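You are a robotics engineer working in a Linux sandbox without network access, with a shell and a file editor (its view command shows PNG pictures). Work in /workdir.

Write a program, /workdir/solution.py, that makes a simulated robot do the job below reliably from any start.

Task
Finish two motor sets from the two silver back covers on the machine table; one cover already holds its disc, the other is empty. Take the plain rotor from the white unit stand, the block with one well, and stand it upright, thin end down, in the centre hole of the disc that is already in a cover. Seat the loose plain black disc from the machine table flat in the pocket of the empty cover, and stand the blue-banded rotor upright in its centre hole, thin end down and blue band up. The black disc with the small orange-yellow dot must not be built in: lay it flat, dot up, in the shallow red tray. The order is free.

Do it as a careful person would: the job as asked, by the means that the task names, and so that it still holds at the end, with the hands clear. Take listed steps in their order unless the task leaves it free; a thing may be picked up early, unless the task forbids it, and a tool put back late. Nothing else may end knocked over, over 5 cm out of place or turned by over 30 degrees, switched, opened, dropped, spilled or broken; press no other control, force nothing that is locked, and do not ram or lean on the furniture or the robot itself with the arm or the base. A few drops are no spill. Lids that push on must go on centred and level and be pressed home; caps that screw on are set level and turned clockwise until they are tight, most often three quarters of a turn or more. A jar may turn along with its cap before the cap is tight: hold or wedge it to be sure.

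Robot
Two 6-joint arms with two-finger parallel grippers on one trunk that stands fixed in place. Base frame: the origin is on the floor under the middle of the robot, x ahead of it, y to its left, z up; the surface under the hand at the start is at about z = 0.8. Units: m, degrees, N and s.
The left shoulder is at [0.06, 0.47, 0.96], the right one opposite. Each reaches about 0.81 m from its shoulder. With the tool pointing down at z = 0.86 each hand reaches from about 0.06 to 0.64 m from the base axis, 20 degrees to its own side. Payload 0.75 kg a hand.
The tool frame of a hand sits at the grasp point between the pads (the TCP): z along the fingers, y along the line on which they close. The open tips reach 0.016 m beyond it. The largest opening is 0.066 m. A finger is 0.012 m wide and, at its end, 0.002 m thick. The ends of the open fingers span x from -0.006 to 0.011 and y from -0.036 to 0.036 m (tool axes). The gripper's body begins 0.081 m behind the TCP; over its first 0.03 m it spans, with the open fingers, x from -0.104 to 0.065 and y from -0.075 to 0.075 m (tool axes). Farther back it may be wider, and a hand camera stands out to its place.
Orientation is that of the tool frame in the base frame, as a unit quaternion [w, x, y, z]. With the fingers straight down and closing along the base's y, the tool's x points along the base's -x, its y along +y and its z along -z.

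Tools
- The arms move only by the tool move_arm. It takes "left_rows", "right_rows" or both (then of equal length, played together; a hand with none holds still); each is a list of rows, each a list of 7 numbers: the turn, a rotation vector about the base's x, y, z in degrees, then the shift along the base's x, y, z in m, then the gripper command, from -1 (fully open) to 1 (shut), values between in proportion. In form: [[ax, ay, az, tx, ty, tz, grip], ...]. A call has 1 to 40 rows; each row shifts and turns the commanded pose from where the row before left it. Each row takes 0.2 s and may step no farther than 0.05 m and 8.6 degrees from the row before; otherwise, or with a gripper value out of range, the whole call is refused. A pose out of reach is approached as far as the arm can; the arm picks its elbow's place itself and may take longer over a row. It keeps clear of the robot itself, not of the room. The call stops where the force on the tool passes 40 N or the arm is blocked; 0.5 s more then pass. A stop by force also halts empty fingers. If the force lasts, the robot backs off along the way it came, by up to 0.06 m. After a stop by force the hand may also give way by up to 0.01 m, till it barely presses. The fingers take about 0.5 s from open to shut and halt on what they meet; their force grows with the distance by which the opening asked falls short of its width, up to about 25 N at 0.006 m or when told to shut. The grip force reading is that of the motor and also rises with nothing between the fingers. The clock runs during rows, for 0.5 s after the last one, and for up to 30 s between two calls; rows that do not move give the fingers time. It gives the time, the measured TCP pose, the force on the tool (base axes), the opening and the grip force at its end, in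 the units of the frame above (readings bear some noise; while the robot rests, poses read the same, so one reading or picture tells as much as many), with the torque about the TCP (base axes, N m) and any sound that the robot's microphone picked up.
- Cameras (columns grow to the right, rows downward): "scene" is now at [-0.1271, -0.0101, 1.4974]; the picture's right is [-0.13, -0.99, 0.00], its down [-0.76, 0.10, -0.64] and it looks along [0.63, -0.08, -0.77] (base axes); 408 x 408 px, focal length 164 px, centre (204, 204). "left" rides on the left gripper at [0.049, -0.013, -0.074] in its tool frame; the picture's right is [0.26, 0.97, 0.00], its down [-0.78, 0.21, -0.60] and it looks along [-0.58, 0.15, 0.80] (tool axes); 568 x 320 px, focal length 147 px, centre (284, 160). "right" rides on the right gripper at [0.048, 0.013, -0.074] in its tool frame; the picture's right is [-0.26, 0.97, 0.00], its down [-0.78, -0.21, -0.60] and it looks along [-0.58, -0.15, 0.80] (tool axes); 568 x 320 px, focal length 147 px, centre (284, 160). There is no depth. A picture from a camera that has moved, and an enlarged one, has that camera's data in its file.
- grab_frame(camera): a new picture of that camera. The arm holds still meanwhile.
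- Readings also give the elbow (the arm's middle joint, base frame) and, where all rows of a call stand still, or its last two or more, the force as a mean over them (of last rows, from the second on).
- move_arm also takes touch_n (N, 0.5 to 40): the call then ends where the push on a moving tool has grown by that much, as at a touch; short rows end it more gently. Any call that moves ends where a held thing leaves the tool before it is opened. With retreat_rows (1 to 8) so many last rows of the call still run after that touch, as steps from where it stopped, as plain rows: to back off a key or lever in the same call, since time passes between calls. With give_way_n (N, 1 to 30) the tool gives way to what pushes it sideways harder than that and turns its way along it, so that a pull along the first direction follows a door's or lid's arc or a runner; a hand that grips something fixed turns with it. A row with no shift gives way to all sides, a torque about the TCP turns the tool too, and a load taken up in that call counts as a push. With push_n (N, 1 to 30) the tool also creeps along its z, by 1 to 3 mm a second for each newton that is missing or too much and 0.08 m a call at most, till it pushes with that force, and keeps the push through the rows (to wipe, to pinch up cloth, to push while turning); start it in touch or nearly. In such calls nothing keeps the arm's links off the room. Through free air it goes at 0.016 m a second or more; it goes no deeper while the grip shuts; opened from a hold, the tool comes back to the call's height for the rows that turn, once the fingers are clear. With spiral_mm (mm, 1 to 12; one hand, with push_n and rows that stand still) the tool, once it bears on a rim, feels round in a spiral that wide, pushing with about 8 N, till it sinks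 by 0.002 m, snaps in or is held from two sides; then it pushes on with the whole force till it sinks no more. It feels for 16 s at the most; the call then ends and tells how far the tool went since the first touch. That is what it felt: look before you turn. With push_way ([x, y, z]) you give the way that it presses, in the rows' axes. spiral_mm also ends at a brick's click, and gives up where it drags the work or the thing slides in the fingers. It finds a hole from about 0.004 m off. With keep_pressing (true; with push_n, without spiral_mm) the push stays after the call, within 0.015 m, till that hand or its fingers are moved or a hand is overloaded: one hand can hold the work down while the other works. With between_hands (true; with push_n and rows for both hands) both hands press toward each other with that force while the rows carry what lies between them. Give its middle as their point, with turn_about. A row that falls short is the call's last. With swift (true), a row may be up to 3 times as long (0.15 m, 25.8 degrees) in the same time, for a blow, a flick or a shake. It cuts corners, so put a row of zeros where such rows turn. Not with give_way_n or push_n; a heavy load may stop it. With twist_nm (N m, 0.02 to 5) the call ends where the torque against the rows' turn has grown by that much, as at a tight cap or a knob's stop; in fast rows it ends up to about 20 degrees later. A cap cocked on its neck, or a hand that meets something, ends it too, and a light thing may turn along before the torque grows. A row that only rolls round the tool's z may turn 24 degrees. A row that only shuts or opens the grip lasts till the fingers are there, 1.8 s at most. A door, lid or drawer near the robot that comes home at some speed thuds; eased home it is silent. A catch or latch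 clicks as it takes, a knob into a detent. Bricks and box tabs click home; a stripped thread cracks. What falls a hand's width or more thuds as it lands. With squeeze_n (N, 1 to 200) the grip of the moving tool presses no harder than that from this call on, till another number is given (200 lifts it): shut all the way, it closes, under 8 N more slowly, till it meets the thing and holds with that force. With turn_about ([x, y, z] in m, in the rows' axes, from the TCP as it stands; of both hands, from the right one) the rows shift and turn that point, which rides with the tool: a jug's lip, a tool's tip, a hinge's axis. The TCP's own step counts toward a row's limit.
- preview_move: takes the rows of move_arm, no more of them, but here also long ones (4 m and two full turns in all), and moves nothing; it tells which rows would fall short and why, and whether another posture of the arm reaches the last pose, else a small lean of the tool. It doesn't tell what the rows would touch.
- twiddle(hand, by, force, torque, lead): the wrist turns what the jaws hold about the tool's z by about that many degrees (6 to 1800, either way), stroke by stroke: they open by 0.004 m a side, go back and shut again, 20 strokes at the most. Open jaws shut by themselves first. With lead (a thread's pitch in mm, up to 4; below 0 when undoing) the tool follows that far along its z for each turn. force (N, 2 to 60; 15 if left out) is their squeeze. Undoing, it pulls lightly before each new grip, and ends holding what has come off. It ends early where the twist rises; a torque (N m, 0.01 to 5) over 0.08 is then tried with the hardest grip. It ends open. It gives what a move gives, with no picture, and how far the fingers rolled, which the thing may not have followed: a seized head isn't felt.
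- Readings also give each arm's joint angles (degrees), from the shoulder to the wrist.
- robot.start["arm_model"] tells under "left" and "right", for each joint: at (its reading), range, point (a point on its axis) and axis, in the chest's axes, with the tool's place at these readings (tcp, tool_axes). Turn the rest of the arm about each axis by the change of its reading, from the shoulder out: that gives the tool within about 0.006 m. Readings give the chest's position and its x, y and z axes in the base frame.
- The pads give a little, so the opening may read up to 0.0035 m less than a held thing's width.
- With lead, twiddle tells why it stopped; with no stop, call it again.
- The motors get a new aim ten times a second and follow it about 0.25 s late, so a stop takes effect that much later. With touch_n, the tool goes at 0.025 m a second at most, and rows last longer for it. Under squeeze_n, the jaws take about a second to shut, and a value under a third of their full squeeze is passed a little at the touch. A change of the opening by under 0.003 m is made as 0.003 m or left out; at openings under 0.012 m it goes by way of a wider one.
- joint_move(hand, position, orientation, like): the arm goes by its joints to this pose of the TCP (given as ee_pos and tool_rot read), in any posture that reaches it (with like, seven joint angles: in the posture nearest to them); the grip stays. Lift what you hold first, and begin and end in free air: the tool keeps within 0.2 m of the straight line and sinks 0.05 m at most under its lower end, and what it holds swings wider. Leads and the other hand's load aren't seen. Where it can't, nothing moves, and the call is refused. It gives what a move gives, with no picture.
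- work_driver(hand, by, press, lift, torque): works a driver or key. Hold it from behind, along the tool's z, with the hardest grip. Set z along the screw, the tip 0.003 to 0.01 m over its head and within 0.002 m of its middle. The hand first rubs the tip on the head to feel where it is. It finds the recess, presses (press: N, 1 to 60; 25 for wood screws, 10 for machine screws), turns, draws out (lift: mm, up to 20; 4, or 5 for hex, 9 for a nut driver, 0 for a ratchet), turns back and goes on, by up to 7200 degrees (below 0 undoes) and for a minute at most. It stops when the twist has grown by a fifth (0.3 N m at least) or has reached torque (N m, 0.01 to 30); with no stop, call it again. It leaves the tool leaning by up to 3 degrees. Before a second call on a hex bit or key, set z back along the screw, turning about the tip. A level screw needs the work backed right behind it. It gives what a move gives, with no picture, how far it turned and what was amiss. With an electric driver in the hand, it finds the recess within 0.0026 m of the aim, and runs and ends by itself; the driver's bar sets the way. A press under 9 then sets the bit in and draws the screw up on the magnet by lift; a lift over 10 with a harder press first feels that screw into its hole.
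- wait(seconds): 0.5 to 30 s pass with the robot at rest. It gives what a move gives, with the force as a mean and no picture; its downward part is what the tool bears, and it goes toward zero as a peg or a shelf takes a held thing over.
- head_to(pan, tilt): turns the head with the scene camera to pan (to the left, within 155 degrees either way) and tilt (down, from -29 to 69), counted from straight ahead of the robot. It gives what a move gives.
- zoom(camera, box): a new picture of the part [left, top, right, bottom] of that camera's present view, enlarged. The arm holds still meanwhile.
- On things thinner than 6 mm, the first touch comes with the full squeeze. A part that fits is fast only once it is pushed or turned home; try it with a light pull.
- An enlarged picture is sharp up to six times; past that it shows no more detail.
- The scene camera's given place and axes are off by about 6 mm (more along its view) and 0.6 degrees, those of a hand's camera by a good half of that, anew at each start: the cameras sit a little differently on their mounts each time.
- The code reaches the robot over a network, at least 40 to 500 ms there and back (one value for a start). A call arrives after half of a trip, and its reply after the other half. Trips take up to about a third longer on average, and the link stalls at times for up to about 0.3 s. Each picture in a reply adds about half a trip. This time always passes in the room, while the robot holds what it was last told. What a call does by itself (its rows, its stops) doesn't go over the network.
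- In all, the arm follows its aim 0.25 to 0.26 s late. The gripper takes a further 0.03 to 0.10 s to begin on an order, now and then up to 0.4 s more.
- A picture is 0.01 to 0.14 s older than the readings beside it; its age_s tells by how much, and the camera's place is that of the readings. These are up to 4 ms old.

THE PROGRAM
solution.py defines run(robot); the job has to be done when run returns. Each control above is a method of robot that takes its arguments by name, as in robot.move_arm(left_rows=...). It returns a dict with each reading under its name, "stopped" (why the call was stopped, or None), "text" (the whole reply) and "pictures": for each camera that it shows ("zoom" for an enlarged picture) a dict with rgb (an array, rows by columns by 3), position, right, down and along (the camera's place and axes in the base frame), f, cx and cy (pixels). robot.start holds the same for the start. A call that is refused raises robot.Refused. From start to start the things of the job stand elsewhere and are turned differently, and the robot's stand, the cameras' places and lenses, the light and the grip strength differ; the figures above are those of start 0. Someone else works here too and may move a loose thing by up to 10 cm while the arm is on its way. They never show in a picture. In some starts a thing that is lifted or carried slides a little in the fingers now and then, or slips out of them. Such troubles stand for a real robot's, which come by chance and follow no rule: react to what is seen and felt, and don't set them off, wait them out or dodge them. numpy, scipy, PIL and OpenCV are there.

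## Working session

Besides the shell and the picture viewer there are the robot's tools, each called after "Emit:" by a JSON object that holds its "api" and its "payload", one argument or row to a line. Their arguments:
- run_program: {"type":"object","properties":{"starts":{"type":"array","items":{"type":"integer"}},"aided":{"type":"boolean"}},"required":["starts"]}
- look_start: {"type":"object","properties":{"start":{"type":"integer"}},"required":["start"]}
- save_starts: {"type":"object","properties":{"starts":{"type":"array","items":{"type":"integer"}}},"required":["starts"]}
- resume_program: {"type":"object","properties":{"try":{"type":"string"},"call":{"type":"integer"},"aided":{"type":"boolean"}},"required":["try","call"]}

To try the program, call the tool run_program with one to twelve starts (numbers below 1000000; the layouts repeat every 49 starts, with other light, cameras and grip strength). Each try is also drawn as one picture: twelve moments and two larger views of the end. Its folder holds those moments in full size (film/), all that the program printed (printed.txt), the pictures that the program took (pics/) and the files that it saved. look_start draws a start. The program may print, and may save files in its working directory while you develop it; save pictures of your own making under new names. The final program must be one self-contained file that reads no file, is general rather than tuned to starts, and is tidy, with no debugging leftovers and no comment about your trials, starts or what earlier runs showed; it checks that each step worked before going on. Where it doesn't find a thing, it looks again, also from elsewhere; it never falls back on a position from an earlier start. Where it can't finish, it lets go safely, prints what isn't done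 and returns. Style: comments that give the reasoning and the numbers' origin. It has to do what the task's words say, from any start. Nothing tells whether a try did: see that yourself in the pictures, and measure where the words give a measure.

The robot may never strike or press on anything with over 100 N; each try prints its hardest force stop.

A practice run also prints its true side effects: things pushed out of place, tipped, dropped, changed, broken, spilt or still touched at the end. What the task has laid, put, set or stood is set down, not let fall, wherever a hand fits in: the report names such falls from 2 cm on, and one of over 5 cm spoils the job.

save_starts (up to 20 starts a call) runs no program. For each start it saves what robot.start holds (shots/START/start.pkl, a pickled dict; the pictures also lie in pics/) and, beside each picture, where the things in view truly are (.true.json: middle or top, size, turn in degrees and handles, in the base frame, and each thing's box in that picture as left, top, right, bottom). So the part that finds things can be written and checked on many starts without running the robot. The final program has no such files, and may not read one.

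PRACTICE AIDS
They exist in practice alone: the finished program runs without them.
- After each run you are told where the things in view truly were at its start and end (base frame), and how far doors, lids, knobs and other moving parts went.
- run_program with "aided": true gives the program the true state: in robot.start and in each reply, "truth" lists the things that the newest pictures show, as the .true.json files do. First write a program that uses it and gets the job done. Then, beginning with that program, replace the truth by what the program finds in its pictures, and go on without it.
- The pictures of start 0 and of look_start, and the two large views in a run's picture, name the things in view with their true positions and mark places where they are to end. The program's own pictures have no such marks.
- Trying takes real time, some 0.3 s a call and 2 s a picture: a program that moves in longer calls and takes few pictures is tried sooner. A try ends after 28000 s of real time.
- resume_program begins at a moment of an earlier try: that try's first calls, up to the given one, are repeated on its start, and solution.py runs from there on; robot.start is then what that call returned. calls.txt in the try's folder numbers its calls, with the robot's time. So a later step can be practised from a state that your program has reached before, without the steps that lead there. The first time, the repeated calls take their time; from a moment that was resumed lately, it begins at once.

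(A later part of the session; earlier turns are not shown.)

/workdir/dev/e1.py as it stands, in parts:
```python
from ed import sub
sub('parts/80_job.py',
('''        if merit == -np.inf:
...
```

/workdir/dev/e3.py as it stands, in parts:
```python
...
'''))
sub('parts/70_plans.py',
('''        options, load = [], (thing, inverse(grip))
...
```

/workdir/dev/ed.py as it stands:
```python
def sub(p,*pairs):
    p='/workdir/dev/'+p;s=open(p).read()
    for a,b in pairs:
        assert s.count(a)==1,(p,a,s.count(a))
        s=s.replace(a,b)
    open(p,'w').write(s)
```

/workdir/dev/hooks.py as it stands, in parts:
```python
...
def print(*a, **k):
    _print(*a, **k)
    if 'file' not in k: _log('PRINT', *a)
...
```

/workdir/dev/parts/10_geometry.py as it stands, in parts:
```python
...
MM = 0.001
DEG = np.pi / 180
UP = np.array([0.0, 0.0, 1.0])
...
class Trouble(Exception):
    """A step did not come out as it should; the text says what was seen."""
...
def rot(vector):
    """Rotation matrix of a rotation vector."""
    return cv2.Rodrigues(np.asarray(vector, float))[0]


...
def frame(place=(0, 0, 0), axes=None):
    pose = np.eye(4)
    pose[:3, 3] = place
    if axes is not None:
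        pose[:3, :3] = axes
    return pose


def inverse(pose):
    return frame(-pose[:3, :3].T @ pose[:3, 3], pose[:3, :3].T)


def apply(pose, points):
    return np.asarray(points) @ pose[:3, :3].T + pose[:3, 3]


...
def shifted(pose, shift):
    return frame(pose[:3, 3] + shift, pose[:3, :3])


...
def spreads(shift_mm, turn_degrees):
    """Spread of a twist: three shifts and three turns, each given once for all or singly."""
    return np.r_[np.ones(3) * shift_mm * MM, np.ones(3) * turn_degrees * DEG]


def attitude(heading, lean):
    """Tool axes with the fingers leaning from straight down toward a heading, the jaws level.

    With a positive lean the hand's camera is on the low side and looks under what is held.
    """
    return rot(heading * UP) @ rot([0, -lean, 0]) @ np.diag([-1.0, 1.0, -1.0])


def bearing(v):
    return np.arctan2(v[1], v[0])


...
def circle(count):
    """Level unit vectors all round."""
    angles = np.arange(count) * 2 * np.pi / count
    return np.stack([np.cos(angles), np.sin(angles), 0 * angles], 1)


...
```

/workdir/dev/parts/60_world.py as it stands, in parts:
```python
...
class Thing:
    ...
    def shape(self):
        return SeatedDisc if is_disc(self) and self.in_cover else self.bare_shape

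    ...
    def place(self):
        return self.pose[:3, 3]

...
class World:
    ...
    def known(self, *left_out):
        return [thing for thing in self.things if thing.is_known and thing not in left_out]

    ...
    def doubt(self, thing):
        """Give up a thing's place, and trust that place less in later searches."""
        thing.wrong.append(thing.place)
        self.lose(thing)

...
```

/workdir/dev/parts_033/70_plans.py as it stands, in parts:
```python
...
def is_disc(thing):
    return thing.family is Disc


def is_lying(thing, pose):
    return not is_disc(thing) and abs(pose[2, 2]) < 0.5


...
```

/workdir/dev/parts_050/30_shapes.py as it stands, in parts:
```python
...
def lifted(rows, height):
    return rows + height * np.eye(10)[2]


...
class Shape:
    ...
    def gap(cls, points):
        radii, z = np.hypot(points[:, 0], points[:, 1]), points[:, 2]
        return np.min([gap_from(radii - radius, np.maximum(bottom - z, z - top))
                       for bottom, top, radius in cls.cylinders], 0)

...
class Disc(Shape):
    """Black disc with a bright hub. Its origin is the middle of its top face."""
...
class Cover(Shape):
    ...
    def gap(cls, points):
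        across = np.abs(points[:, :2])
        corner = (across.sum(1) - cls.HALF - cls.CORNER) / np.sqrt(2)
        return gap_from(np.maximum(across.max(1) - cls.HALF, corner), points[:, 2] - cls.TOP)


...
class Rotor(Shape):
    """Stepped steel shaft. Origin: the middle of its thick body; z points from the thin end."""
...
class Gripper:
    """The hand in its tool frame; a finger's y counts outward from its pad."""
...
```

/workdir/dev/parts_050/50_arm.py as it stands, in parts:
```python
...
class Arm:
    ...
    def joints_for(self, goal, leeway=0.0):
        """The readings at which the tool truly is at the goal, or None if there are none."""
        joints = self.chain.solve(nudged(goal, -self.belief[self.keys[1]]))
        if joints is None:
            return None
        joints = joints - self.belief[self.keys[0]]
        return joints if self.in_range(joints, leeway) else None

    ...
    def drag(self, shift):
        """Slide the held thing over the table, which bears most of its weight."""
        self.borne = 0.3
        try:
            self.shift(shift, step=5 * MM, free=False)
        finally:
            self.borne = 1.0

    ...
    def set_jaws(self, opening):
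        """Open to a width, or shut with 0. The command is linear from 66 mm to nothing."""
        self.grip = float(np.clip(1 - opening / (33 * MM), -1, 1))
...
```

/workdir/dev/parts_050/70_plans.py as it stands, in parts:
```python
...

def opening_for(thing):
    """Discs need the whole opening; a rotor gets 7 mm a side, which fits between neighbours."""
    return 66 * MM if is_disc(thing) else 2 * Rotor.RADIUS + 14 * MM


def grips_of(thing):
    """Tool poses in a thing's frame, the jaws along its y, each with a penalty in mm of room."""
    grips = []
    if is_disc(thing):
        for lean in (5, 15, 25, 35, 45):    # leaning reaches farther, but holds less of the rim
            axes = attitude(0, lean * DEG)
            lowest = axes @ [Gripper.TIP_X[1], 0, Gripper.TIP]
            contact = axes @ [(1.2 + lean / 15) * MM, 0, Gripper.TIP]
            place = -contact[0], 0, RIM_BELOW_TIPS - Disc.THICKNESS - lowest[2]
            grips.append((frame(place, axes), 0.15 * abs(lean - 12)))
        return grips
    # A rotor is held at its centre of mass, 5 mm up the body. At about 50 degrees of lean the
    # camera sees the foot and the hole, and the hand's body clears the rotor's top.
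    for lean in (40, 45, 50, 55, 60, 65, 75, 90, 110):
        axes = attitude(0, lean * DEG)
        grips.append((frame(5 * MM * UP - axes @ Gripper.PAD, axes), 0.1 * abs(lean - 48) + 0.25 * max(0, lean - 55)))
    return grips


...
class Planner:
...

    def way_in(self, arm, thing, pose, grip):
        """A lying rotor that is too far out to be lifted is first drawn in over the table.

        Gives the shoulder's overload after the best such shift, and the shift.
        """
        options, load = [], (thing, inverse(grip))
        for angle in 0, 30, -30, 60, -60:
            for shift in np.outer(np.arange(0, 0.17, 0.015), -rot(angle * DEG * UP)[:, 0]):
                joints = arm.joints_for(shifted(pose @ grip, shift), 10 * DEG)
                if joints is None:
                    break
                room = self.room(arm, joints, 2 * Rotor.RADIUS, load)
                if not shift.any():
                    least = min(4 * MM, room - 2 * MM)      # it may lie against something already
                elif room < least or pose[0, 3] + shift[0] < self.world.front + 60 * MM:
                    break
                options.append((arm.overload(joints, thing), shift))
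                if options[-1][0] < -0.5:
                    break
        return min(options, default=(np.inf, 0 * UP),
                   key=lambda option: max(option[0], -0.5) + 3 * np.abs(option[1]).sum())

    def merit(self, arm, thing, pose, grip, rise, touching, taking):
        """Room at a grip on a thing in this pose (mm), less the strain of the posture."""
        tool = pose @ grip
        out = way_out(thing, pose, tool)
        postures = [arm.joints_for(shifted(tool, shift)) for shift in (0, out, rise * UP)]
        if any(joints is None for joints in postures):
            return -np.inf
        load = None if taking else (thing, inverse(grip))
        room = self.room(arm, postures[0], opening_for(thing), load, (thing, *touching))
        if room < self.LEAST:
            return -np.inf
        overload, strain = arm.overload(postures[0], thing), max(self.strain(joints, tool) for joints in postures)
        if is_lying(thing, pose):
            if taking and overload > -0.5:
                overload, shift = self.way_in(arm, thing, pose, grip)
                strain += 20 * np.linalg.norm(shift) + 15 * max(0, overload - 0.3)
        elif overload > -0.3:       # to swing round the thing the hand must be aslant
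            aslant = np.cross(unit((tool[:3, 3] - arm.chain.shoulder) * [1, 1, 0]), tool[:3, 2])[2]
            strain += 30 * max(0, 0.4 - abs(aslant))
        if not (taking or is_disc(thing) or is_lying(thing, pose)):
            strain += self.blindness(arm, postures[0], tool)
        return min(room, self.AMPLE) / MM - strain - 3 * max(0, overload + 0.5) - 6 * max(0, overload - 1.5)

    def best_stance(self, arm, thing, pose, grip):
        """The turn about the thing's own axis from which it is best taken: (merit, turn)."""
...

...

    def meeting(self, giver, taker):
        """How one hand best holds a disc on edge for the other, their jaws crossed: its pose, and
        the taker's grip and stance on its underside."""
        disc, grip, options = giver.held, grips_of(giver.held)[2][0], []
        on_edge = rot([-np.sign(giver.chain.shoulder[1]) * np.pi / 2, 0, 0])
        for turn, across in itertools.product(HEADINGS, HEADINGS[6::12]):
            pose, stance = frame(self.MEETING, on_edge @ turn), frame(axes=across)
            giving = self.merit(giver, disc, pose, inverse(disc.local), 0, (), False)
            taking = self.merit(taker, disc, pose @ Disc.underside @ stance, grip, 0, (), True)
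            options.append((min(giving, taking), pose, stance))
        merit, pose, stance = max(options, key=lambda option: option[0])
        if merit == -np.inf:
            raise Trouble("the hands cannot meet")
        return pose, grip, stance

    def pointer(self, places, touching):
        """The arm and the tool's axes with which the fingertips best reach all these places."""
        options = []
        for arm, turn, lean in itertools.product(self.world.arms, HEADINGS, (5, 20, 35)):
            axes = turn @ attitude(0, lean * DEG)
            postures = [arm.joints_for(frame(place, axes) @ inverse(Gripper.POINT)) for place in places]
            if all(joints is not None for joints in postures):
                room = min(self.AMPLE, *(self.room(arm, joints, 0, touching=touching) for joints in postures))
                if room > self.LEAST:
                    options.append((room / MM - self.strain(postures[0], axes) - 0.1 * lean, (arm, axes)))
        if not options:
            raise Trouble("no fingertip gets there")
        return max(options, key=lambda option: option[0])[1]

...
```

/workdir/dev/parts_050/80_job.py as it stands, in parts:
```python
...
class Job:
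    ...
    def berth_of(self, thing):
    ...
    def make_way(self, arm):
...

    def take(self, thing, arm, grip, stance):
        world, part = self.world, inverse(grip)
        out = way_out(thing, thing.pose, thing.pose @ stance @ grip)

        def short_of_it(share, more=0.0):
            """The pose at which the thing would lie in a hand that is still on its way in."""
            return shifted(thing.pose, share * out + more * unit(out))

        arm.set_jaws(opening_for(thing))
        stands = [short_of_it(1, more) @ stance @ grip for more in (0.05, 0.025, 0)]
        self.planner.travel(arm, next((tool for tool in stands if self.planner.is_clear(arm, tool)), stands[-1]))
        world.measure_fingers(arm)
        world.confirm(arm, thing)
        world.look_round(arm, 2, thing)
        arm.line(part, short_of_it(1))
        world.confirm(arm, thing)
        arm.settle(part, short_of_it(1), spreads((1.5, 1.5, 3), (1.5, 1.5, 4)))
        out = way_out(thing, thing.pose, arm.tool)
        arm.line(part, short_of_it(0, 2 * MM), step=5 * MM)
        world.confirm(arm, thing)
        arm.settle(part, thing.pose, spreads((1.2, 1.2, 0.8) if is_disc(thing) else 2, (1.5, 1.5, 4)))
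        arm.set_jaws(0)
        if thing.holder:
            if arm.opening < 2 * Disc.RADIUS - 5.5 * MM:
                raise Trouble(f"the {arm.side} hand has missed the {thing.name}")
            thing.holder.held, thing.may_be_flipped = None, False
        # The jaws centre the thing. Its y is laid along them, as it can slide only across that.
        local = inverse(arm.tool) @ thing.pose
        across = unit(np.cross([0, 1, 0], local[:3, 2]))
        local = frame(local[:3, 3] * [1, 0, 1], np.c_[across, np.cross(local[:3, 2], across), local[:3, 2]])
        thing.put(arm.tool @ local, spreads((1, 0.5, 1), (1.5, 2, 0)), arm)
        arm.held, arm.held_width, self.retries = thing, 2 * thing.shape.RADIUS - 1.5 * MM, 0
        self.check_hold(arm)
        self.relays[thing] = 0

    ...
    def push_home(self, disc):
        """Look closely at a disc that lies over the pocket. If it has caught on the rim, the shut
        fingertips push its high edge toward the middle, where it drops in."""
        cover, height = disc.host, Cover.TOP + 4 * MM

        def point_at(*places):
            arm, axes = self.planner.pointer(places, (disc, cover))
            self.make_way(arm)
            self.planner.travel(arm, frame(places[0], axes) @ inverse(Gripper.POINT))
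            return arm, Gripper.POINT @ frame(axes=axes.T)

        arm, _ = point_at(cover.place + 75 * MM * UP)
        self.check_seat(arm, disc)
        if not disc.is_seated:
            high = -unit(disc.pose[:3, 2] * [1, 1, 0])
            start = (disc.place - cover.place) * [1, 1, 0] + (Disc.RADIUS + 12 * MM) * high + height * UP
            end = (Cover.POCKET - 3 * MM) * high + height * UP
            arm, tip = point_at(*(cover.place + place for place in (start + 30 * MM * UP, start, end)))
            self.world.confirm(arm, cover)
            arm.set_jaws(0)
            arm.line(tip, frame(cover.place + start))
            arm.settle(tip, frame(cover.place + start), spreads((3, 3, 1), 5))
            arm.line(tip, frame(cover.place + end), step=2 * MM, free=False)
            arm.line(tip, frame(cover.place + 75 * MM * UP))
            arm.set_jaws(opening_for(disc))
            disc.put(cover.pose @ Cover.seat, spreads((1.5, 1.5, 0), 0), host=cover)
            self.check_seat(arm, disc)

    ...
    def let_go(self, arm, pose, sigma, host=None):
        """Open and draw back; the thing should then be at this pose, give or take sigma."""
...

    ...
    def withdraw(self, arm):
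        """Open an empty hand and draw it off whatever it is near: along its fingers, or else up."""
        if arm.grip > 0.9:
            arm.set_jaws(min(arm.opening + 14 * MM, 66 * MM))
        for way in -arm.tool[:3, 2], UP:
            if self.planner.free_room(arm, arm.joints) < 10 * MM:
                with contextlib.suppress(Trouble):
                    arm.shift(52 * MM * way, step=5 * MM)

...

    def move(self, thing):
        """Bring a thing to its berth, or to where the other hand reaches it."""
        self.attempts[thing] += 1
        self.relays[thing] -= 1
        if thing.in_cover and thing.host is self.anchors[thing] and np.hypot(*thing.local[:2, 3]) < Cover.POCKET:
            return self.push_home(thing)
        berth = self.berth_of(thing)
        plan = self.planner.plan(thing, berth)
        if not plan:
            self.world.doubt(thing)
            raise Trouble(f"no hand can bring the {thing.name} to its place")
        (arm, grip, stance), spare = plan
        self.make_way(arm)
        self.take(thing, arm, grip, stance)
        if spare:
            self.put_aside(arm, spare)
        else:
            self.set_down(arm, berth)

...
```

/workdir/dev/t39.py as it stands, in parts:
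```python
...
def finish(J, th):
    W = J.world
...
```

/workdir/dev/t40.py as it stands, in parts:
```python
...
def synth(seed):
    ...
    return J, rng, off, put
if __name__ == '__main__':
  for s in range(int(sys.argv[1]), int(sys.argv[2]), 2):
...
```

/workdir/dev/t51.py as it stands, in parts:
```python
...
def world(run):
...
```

```bash
cd /workdir/dev && cat t39.py | head -30; python3 - <<'E'
from ed import sub
sub('parts/70_plans.py',
('''def opening_for(thing):
    """Discs need the whole opening; a rotor gets 7 mm a side, which fits between neighbours."""
    return 66 * MM if is_disc(thing) else 2 * Rotor.RADIUS + 14 * MM
''', '''def width_of(thing, grip):
    """What the jaws close on: a disc, or that step of a rotor which lies between the pads."""
    step = np.searchsorted(Rotor.cylinders[:-1, 1], apply(grip, Gripper.PAD)[2])
    return 2 * (Disc.RADIUS if is_disc(thing) else Rotor.cylinders[step, 2])


def opening_for(width):
    """7 mm a side, which fits between neighbours; a disc needs all the opening there is."""
    return min(width + 14 * MM, 66 * MM)


def rotor_grip(height, lean):
    """The tool in a rotor's frame, with the pads at this height of its axis."""
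    axes = attitude(0, lean * DEG)
    return frame(height * UP - axes @ Gripper.PAD, axes)
'''),
('''    for lean in (40, 45, 50, 55, 60, 65, 75, 90, 110):
        axes = attitude(0, lean * DEG)
        grips.append((frame(5 * MM * UP - axes @ Gripper.PAD, axes), 0.1 * abs(lean - 48) + 0.25 * max(0, lean - 55)))
    return grips
''', '''    return [(rotor_grip(5 * MM, lean), 0.1 * abs(lean - 48) + 0.25 * max(0, lean - 55))
            for lean in (40, 45, 50, 55, 60, 65, 75, 90, 110)]
'''),
('''    grips = []
    if is_disc(thing):
        for lean''', '''    if is_disc(thing):
        grips = []
        for lean'''),
('''    def way_in(self, arm, thing, pose, grip):
''', '''    def slides(self, arm, thing, pose, grip, way):
        """The shifts along a way over the table to which a lying rotor can be drawn, each with the joints."""
        for shift in np.outer(np.arange(0, 0.17, 0.015), way):
            joints = arm.joints_for(shifted(pose @ grip, shift), 10 * DEG)
            if joints is None:
                return
            room = self.room(arm, joints, width_of(thing, grip), (thing, inverse(grip)))
            if not shift.any():
                least = min(4 * MM, room - 2 * MM)      # it may lie against something already
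            elif room < least or shift[0] < min(0, self.world.front + 60 * MM - pose[0, 3]):
                return
            yield shift, joints

    def way_in(self, arm, thing, pose, grip):
'''),
('''        options, load = [], (thing, inverse(grip))
        for angle in 0, 30, -30, 60, -60:
            for shift in np.outer(np.arange(0, 0.17, 0.015), -rot(angle * DEG * UP)[:, 0]):
                joints = arm.joints_for(shifted(pose @ grip, shift), 10 * DEG)
                if joints is None:
                    break
                room = self.room(arm, joints, 2 * Rotor.RADIUS, load)
                if not shift.any():
                    least = min(4 * MM, room - 2 * MM)      # it may lie against something already
                elif room < least or pose[0, 3] + shift[0] < self.world.front + 60 * MM:
                    break
                options.append''', '''        options = []
        for angle in 0, 30, -30, 60, -60:
            for shift, joints in self.slides(arm, thing, pose, grip, -rot(angle * DEG * UP)[:, 0]):
                options.append'''),
('''postures[0], opening_for(thing), load,''', '''postures[0], opening_for(width_of(thing, grip)), load,'''),
('''    def meeting(self, giver, taker):
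''', '''    def towing(self, rotor):
        """For a lying rotor whose middle cannot be had: the (arm, grip, stance) to take it by a
        shaft, and the shift that frees it and draws it nearer. None if there is no such way."""
        pose, options = rotor.pose, []
        body = apply(pose, np.outer([-30 * MM, 0, 30 * MM], UP))

        @functools.cache
        def worth(*shift):      # in mm of room, like a merit; sideways it would twist in the jaws
            room = min(other.shape.gap(apply(inverse(other.pose), body + shift)).min() for other in self.world.known(rotor))
            return (min(room - Rotor.RADIUS, 45 * MM) - 0.3 * max(0, pose[0, 3] + shift[0] - self.world.front - 0.2)
                    - 0.05 * np.linalg.norm(shift) - 0.1 * np.linalg.norm(np.cross(shift, pose[:3, 2]))) / MM

        for arm, height, lean in itertools.product(self.world.arms, (-57, 55, 82), (60, 90, 120)):
            grip = rotor_grip(height * MM, lean)
            merit, stance = self.best_stance(arm, rotor, pose, grip)
            for way in circle(12) if merit > -np.inf else ():
                options += [(worth(*shift) + 0.5 * merit, ((arm, grip, stance), shift))
                            for shift, _ in self.slides(arm, rotor, pose @ stance, grip, way) if shift.any()]
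        return max(options, key=lambda option: option[0], default=(0, None))[1]

    def meeting(self, giver, taker):
'''))
sub('parts/80_job.py',
('''        world, part = self.world, inverse(grip)
''', '''        world, part, width = self.world, inverse(grip), width_of(thing, grip)
'''),
('''        arm.set_jaws(opening_for(thing))
        stands''', '''        arm.set_jaws(opening_for(width))
        stands'''),
('''            if arm.opening < 2 * Disc.RADIUS - 5.5 * MM:''', '''            if arm.opening < width - 5.5 * MM:'''),
('''thing, 2 * thing.shape.RADIUS - 1.5 * MM, 0''', '''thing, width - 1.5 * MM, 0'''),
('''            arm.set_jaws(opening_for(disc))''', '''            arm.set_jaws(opening_for(2 * Disc.RADIUS))'''),
('''        arm.set_jaws(opening_for(thing))
        arm.shift(way_out''', '''        arm.set_jaws(opening_for(2 * thing.shape.RADIUS))
        arm.shift(way_out'''),
('''            arm.set_jaws(min(arm.opening + 14 * MM, 66 * MM))''', '''            arm.set_jaws(opening_for(arm.opening))'''),
('''        if not plan:
            self.world.doubt(thing)
            raise Trouble(f"no hand can bring the {thing.name} to its place")
        (arm, grip, stance), spare = plan
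''', '''        if not plan:
            return self.tow(thing)
        (arm, grip, stance), spare = plan
'''),
('''    def move(self, thing):
''', '''    def tow(self, thing):
        """Draw a rotor that has rolled against something free. By its end it cannot be lifted."""
        plan = is_lying(thing, thing.pose) and self.planner.towing(thing)
        if not plan:
            self.world.doubt(thing)
            raise Trouble(f"no hand can bring the {thing.name} to its place")
        (arm, grip, stance), shift = plan
        self.make_way(arm)
        try:
            self.take(thing, arm, grip, stance)
            arm.drag(shift)
        finally:
            if arm.held:
                self.let_go(arm, thing.pose, spreads(3, 3))

    def move(self, thing):
'''))
E
cat > t80.py <<'E'
from t40 import *
def dense(th): return np.vstack([r * circle(24) + z * UP for a, b, r in Rotor.cylinders for z in np.arange(a, b + 1e-4, .004)])
def clear(W, th): P = apply(th.pose, dense(th)); return min(o.shape.gap(apply(inverse(o.pose), P)).min() for o in W.known(th))
if __name__ == '__main__':
  for s in range(int(sys.argv[1]), int(sys.argv[2]), 2):
    J, rng, off, put = synth(s); W = J.world; th = W.blue_rotor if s % 4 < 3 else W.plain_rotor
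    for t in J.anchors:
        if t is th: break
        finish(J, t)
    while True:     # roll it till it touches something
        yaw = rng.normal(0, .5) if rng.random() < .5 else rng.uniform(0, 6.3)
        c = np.array([rng.uniform(.32, .55), rng.uniform(-.33, .0) if th is W.blue_rotor else rng.uniform(-.05, .35)]); put(th, c, yaw)
        if clear(W, th) < 0: continue
        d = np.array([-np.sin(yaw), np.cos(yaw)]) * rng.choice([-1, 1])
        for k in range(120):
            put(th, c + d * k * .001, yaw)
            if clear(W, th) < .0005: break
        else: continue
        if th.place[0] > W.front + .02: break
    row = ['%s %s yaw %.0f' % (th.name[:4], th.place[:2], bearing(th.pose[:3, 2]) / DEG)]
    for k in range(3):
        t = time.time(); p = J.planner.plan(th, J.berth_of(th))
        if p: row.append('PLAN %s %.0f%s' % (p[0][0].side[0], np.arccos(-p[0][1][2, 2]) / DEG, ' spare' if p[1] else '')); break
        t1 = time.time(); p = J.planner.towing(th)
        if not p: row.append('STUCK'); break
        (arm, grip, stance), shift = p
        row.append('tow %s h%.0f l%.0f %s (%.0f+%.0fs)' % (arm.side[0], apply(grip, Gripper.PAD)[2] / MM, np.arccos(-grip[2, 2]) / DEG, (shift[:2] / MM).round(), t1 - t, time.time() - t1)); th.put(shifted(th.pose, shift), np.zeros(6))
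    else: row.append('LOOP')
    print(s, ' | '.join(row), flush=True)
E
export OMP_NUM_THREADS=1; (timeout 550 python3 t80.py 0 60 > /tmp/a.txt 2>&1 &) ; timeout 550 python3 t80.py 1 60 > /tmp/b.txt 2>&1; sleep 5; cat /tmp/a.txt /tmp/b.txt | grep -c .; cat /tmp/a.txt /tmp/b.txt | sort -n | grep -E 'tow|STUCK|Error|line'
```

```text
# plans on the true layouts
from t25 import *
import json
def world_of(s):
    st = pickle.load(open(f'../shots/{s}/start.pkl','rb')); J = Job(type('R', (), dict(start=st, Refused=Exception))); W = J.world
    T = json.load(open(glob.glob(f'../shots/{s}/**/*scene*.true.json', recursive=True)[0])); T = T if isinstance(T, list) else T['things']
    by = lambda n: [t for t in T if t['name'] == n]
    blue = by('blue banded rotor'); covers = sorted(by('back cover'), key=lambda t: -t['centre'][1]); discs = sorted(by('inertia disc'), key=lambda t: -t['centre'][2])
    if not (blue and len(covers) == 2 and len(discs) == 2 and by('test disc') and by('red reject tray')): return None
    off = np.array([blue[0]['centre'][0] - .455, blue[0]['centre'][1] + .253, 0])
    def put(th, c, yaw=0): th.put(frame((c[0], c[1], 0), rot(yaw * DEG * UP)) @ th.family.resting, np.zeros(6))
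    put(W.stand, off + (.477, .065, 0)); put(W.tray, by('red reject tray')[0]['top'], by('red reject tray')[0]['yaw'])
    put(W.filled_cover, covers[0]['centre'], covers[0]['yaw']); put(W.empty_cover, covers[1]['centre'], covers[1]['yaw'])
    put(W.plain_disc, discs[1]['centre']); put(W.dotted_disc, by('test disc')[0]['centre']); put(W.blue_rotor, off + (.442, -.253, 0))
    W.built_in_disc.put(W.filled_cover.pose @ Cover.seat, np.zeros(6), host=W.filled_cover); W.plain_rotor.put(W.stand.pose @ Stand.seat, np.zeros(6))
    return J
def finish(J, th):
    W = J.world
    if th is W.plain_rotor: th.put(W.filled_cover.pose @ Rotor.on_foot, np.zeros(6), host=W.filled_cover)
    if th is W.plain_disc: th.put(W.empty_cover.pose @ Cover.seat, np.zeros(6), host=W.empty_cover); th.is_seated = True
    if th is W.dotted_disc: th.put(shifted(W.tray.pose, .013 * UP), np.zeros(6), host=W.tray)
def describe(J, th):
    P = J.planner; t = time.process_time(); berth = J.berth_of(th); plan = P.plan(th, berth)
    if not plan: return 'NONE %.0fs' % (time.process_time() - t)
    (arm, grip, stance), spare = plan
    tk = P.best_stance(arm, th, th.pose, grip)[0]; se, ch = P.best_choice(arm, th, grip, spare or berth); ov = lambda p: arm.overload(arm.joints_for(p @ grip), th)
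    return '%s%d %.0f/%.0f' % (arm.side[0], np.arccos(-grip[2, 2]) / DEG + .5, tk, se) + (' ov %.1f/%.1f' % (ov(th.pose @ stance), ov((spare or berth).pose(ch))) if th.family is Rotor else '') + (' d%s' % (P.way_in(arm, th, th.pose, grip)[1][:2] * 1e3).round() if is_lying(th, th.pose) else '') + (' VIA %s %.0fs' % (spare.poses[0][:2, 2:].T.ravel(), time.process_time() - t) if spare else '')
if __name__ == '__main__':
  for s in range(int(sys.argv[1]), 40, 2):
    J = world_of(s)
60
1 blue [ 0.4 -0. ] yaw 100 | tow r h-57 l90 [-52.  30.] (1+1s) | PLAN l 75 spare
3 plai [ 0.55 -0.06] yaw 170 | STUCK
9 blue [ 0.53 -0.18] yaw 108 | tow r h82 l90 [-60.   0.] (1+2s) | PLAN r 55
17 blue [ 0.42 -0.07] yaw -60 | tow r h82 l90 [-45.  78.] (1+3s) | PLAN r 60
19 plai [0.5  0.29] yaw -28 | tow l h-57 l90 [-37.  65.] (1+1s) | PLAN l 55
23 plai [0.46 0.33] yaw -20 | tow l h55 l90 [-37.  65.] (1+1s) | PLAN l 55
29 blue [ 0.45 -0.14] yaw -132 | tow r h82 l90 [-60.   0.] (1+1s) | PLAN r 65
36 blue [ 0.53 -0.06] yaw -3 | tow r h55 l120 [ 65. -38.] (1+0s) | PLAN r 110 spare
37 blue [ 0.38 -0.06] yaw 95 | tow r h-57 l90 [  -0. -120.] (1+3s) | PLAN r 55
39 plai [0.47 0.14] yaw 17 | tow l h-57 l90 [-90.   0.] (1+1s) | PLAN l 60
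41 blue [0.6  0.03] yaw -16 | STUCK
44 blue [ 0.6  -0.21] yaw 49 | tow r h-57 l90 [-91. -52.] (1+1s) | PLAN r 65
46 blue [ 0.46 -0.07] yaw -114 | tow r h82 l90 [-53. -91.] (1+2s) | PLAN r 55
49 blue [ 0.53 -0.26] yaw -114 | tow r h82 l90 [-65. -37.] (1+1s) | PLAN r 55
50 blue [0.59 0.03] yaw -23 | STUCK
58 blue [ 0.5  -0.06] yaw -2 | tow r h-57 l120 [-120.    0.] (0+1s) | PLAN r 90 spare
```

```bash
cd /workdir/dev && ls && cat build.sh && wc -l parts/*.py && cat hooks.py
```

```text
__pycache__
base.py
build.sh
cal.py
e1.py
e2.py
e3.py
ed.py
fing.py
fing2.py
hooks.py
ins.sh
lg.sh
lib.py
m1.py
m2.py
m3.py
mkx.py
mont.py
off.py
p61.sh
p64.sh
pan
parts
parts_024
parts_026
parts_029
parts_031
parts_033
parts_039
parts_044
parts_047
parts_050
plot.py
pnp.py
q61.py
show.py
sl.sh
st.sh
t10.py
t11.py
t12.py
t13.py
t14.py
t15.py
t16.py
t17.py
t18.py
t19.py
t20.py
t21.py
t22.py
t23.py
t24.py
t25.py
t26.py
t27.py
t28.py
t29.py
t30.py
t31.py
t32.py
t33.py
t34.py
t35.py
t36.py
t37.py
t38.py
t39.py
t40.py
t41.py
t42.py
t43.py
t44.py
t45.py
t46.py
t47.py
t48.py
t50.py
t51.py
t52.py
t53.py
t54.py
t55.py
t56.py
t6.py
t60.py
t61.py
t62.py
t63.py
t64.py
t65.py
t66.py
t7.py
t70.py
t71.py
t72.py
t73.py
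t74.py
t8.py
t80.py
t9.py
vis0.py
x_blind.py
x_drop.py
x_flip.py
x_fric.py
x_jam.py
x_lift.py
x_nohead.py
x_scatter.py
x_slide.py
x_straight.py
#!/bin/bash
cd /workdir/dev; if [ "$1" = final ]; then cat parts/*.py > ../solution.py; else cat parts/*.py hooks.py $1 > ../solution.py; fi; python3 -m py_compile ../solution.py
   200 parts/10_geometry.py
   135 parts/20_pictures.py
   323 parts/30_shapes.py
   157 parts/40_belief.py
   257 parts/50_arm.py
   489 parts/60_world.py
   333 parts/70_plans.py
   450 parts/80_job.py
  2344 total


# ================================================================ development only
import pickle, time, traceback, os
np.set_printoptions(suppress=True, linewidth=220, precision=1)
_LOG = None; _STATE = dict(truth=[], clock=0, n=0, calls=0); _U = np.repeat([MM, DEG], 3)
def _log(*a): print('%6.1f c%-3d' % (_STATE['clock'], _STATE['calls']), *a, file=_LOG, flush=True)
_NAMES = {'stand': 'white unit stand', 'tray': 'red reject tray', 'filled cover': 'back cover', 'empty cover': 'back cover', 'built-in disc': 'inertia disc',
          'plain disc': 'inertia disc', 'dotted disc': 'test disc', 'plain rotor': 'rotor', 'blue-banded rotor': 'blue banded rotor'}
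_OFF = {'stand': .034, 'tray': .015, 'filled cover': .012, 'empty cover': .012, 'built-in disc': -.0045, 'plain disc': -.0045, 'dotted disc': -.0032, 'plain rotor': .013, 'blue-banded rotor': .013}
def _err(thing):
    c = apply(thing.pose, _OFF[thing.name] * UP)
    T = [x for x in _STATE['truth'] if x['name'] == _NAMES[thing.name] and 'centre' in x]
    if not T: return 'at %s tilt %.1f' % (c * 1e3, tilt_of(thing.pose) / DEG)
    k = min(T, key=lambda x: np.linalg.norm(x['centre'] - c))
    return 'err %s tilt %.1f/%s true %s' % ((c - k['centre']) * 1e3, tilt_of(thing.pose) / DEG, k.get('tilt'), k['centre'])
class _Robot:
    def __init__(s, r): s.r = r; s.start = r.start; s.Refused = r.Refused
    def __getattr__(s, name):
        def call(**kw):
            r = getattr(s.r, name)(**kw); _STATE['calls'] += 1
            if 'truth' in r and r.get('pictures'):
                new = [x for x in r['truth'] if 'centre' in x]
                twin = lambda x, y: x['name'] == y['name'] and (x['name'] not in ('back cover', 'inertia disc') or np.linalg.norm(np.subtract(x['centre'], y['centre'])) < 0.06)
                _STATE['truth'] = [x for x in _STATE['truth'] if not any(twin(x, y) for y in new)] + new
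            _STATE['clock'] = r.get('clock', _STATE['clock']); _STATE['last'] = r
            return r
        return call
_best_fit = best_fit
def best_fit(view, outline_at, pose, spread, *a):
    f = _best_fit(view, outline_at, pose, spread, *a); _STATE['fit'] = (f, outline_at, pose, spread); return f
_measure = World.measure
def _m(self, view, eye, thing):
    t = time.process_time(); r = _measure(self, view, eye, thing); f, outline_at, pose, spread = _STATE['fit']; _STATE['n'] += 1
    _log('  v%03d' % _STATE['n'], eye.name, thing.name, 'HELD' if thing.holder else '', 'ok' if r else 'FAIL', 'f%d' % view.f,
         f and 'sup %.2f n %d sur %.1f' % (f.support, f.count, f.surprise), _err(thing), '%.1fs' % (time.process_time() - t))
    if eye.arm or thing.holder:
        im = np.clip(view.rgb, 0, 255).astype(np.uint8).copy()
        for P, c in ((pose, (0, 255, 0)), (f and f.pose, (255, 0, 0))):
            if P is not None:
                for p in in_picture(view, outline_at(P), P)[1]: im[int(round(p[1])), int(round(p[0]))] = c
        cv2.imwrite('v%03d.png' % _STATE['n'], im[:, :, ::-1])
    if eye.arm or thing.holder or _STATE.get('saved') is not view or not r:
        _STATE['saved'] = view
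        pickle.dump(dict(rgb=cv2.imencode('.png', np.clip(view.rgb, 0, 255).astype(np.uint8))[1], f=view.f, centre=view.centre, hidden=np.packbits(view.hidden), pose=pose, spread=spread, shape=thing.shape.__name__, name=thing.name, held=bool(thing.holder),
                     screens=self.screens(thing), fit=f and f.pose, ok=bool(r), eye=eye.name, read_pose=view.read_pose, truth=_STATE['truth'], joints=eye.arm and eye.arm.joints), open('v%03d.pkl' % _STATE['n'], 'wb'))
    return r
World.measure = _m
def _wrap(cls, name, after=None, before=None):
    old = getattr(cls, name)
    def new(self, *a, **k):
        if before: _log(before(self, *a, **k))
        r = old(self, *a, **k)
        if after: _log(after(self, r, *a, **k))
        return r
    setattr(cls, name, new)
_wrap(World, 'find', lambda s, r, v, e, t: 'find %s %s' % (t.name, 'MISSING' if t.base is None else '%s %s' % (t.shape.__name__, _err(t))))
_wrap(World, 'measure_fingers', lambda s, r, a: 'fingers %s %s %s' % (a.side, a in s.measured, s.belief[a.keys[2]] / _U))
def _F(s): return np.array(_STATE['last'][s.side + '_ft_force']).round().astype(int)
_wrap(Arm, 'line', lambda s, r, p, g, *a, **k: ' line miss %s F %s over %.1f' % (-s.miss(s.joints, p, g)[0][:5] / _U[:5], _F(s), s.overload(s.joints)))
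_wrap(Arm, 'edge_toward', lambda s, r, p, g, *a, **k: ' edge miss %s F %s' % (-s.miss(s.joints, p, g)[0][:5] / _U[:5], _F(s)))
_wrap(Arm, 'dip', lambda s, r, p, g: ' dip miss %s F %s' % (-s.miss(s.joints, p, g)[0][:5] / _U[:5], _F(s)))
_wrap(Planner, 'relieve', lambda s, r, a: ' relieved q %s over %.1f limit %.1f' % (a.joints / DEG, a.overload(a.joints), a.limit))
_follow = Arm.follow; _MOVES = []
def _f(self, path, free=True):
    before = self.joints.copy(); full = np.vstack([before, path]); way = np.tanh((full[-1] - full[-2]) / (0.01 * DEG)); aim = self.chain.solve(shifted(self.chain.pose(self.aim(full[-1], way)), self.bias[:3]) @ frame(axes=rot(self.bias[3:])))
    _follow(self, path, free)
    _MOVES.append(dict(side=self.side, mass=self.held.shape.MASS if self.held else 0, path=full, way=way, aim=aim, after=self.joints.copy(), F=_STATE['last'][self.side + '_ft_force'], learn=free, call=_STATE['calls']))
    pickle.dump(_MOVES, open('moves.pkl', 'wb'))
Arm.follow = _f
_wrap(Arm, 'set_jaws', lambda s, r, o: ' jaws %.0f -> %.1f' % (o / MM, s.opening / MM))
_wrap(Planner, 'travel', lambda s, r, a, g: ' travel %s to %s miss %s q %s zero %s' % (a.side, g[:3, 3] * 1e3, twist_between(g, a.tool) / _U, a.joints / DEG, a.belief[a.keys[0]] / DEG))
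_wrap(Job, 'take', lambda s, r, t, a, g, st: 'taken; grip error %s' % (twist_between(g, inverse(t.local)) / _U), lambda s, t, a, g, st: 'TAKE %s %s lean %.0f' % (t.name, a.side, np.arccos(-g[2, 2]) / DEG))
_wrap(Job, 'set_down', None, lambda s, a, b: 'SET %s' % a.held.name)
_wrap(Job, 'check_seat', lambda s, r, a, d: 'seat %s %s' % (d.is_seated, d.local[:3, 3] / MM))
_wrap(Job, 'push_home', None, lambda s, d: 'PUSH')
_wrap(Job, 'put_aside', None, lambda s, a, b=None: 'ASIDE %s %s' % (a.held.name, b and b.poses[0][:3, 2:].T))
_wrap(Job, 'put_down_here', None, lambda s, a: 'HERE')
_wrap(Arm, 'drag', None, lambda s, d: 'DRAG %s' % (d / MM))
_wrap(Job, 'take_stock', lambda s, r: 'STOCK done %s' % [int(s.is_done(t)) for t in s.anchors])
_wrap(Job, 'search_by_hand', None, lambda s: 'SEARCH')
_print = print
def print(*a, **k):
    _print(*a, **k)
    if 'file' not in k: _log('PRINT', *a)
_run = run
def run(robot):
    global _LOG
    _LOG = open('log.txt', 'w'); t = time.time(); pickle.dump(robot.start, open('start.pkl', 'wb'))
    try: _run(_Robot(robot))
    except Exception: _log(traceback.format_exc()); _print('CRASH', traceback.format_exc().splitlines()[-1])
    _log('END real %.0f cpu %.0f' % (time.time() - t, time.process_time()))
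_wrap(World, 'find_in_hand', lambda s, r, a: 'INHAND %s local %s %s' % (a.held.name, a.held.local[:3, 3] / MM, _err(a.held)))
_wrap(Job, 'turn_over', lambda s, r, a: 'TURNED', lambda s, a: 'TURN %s %s' % (a.held.name, a.side))
_wrap(World, 'is_face_up', lambda s, r, a: 'FACEUP %s' % r)
```

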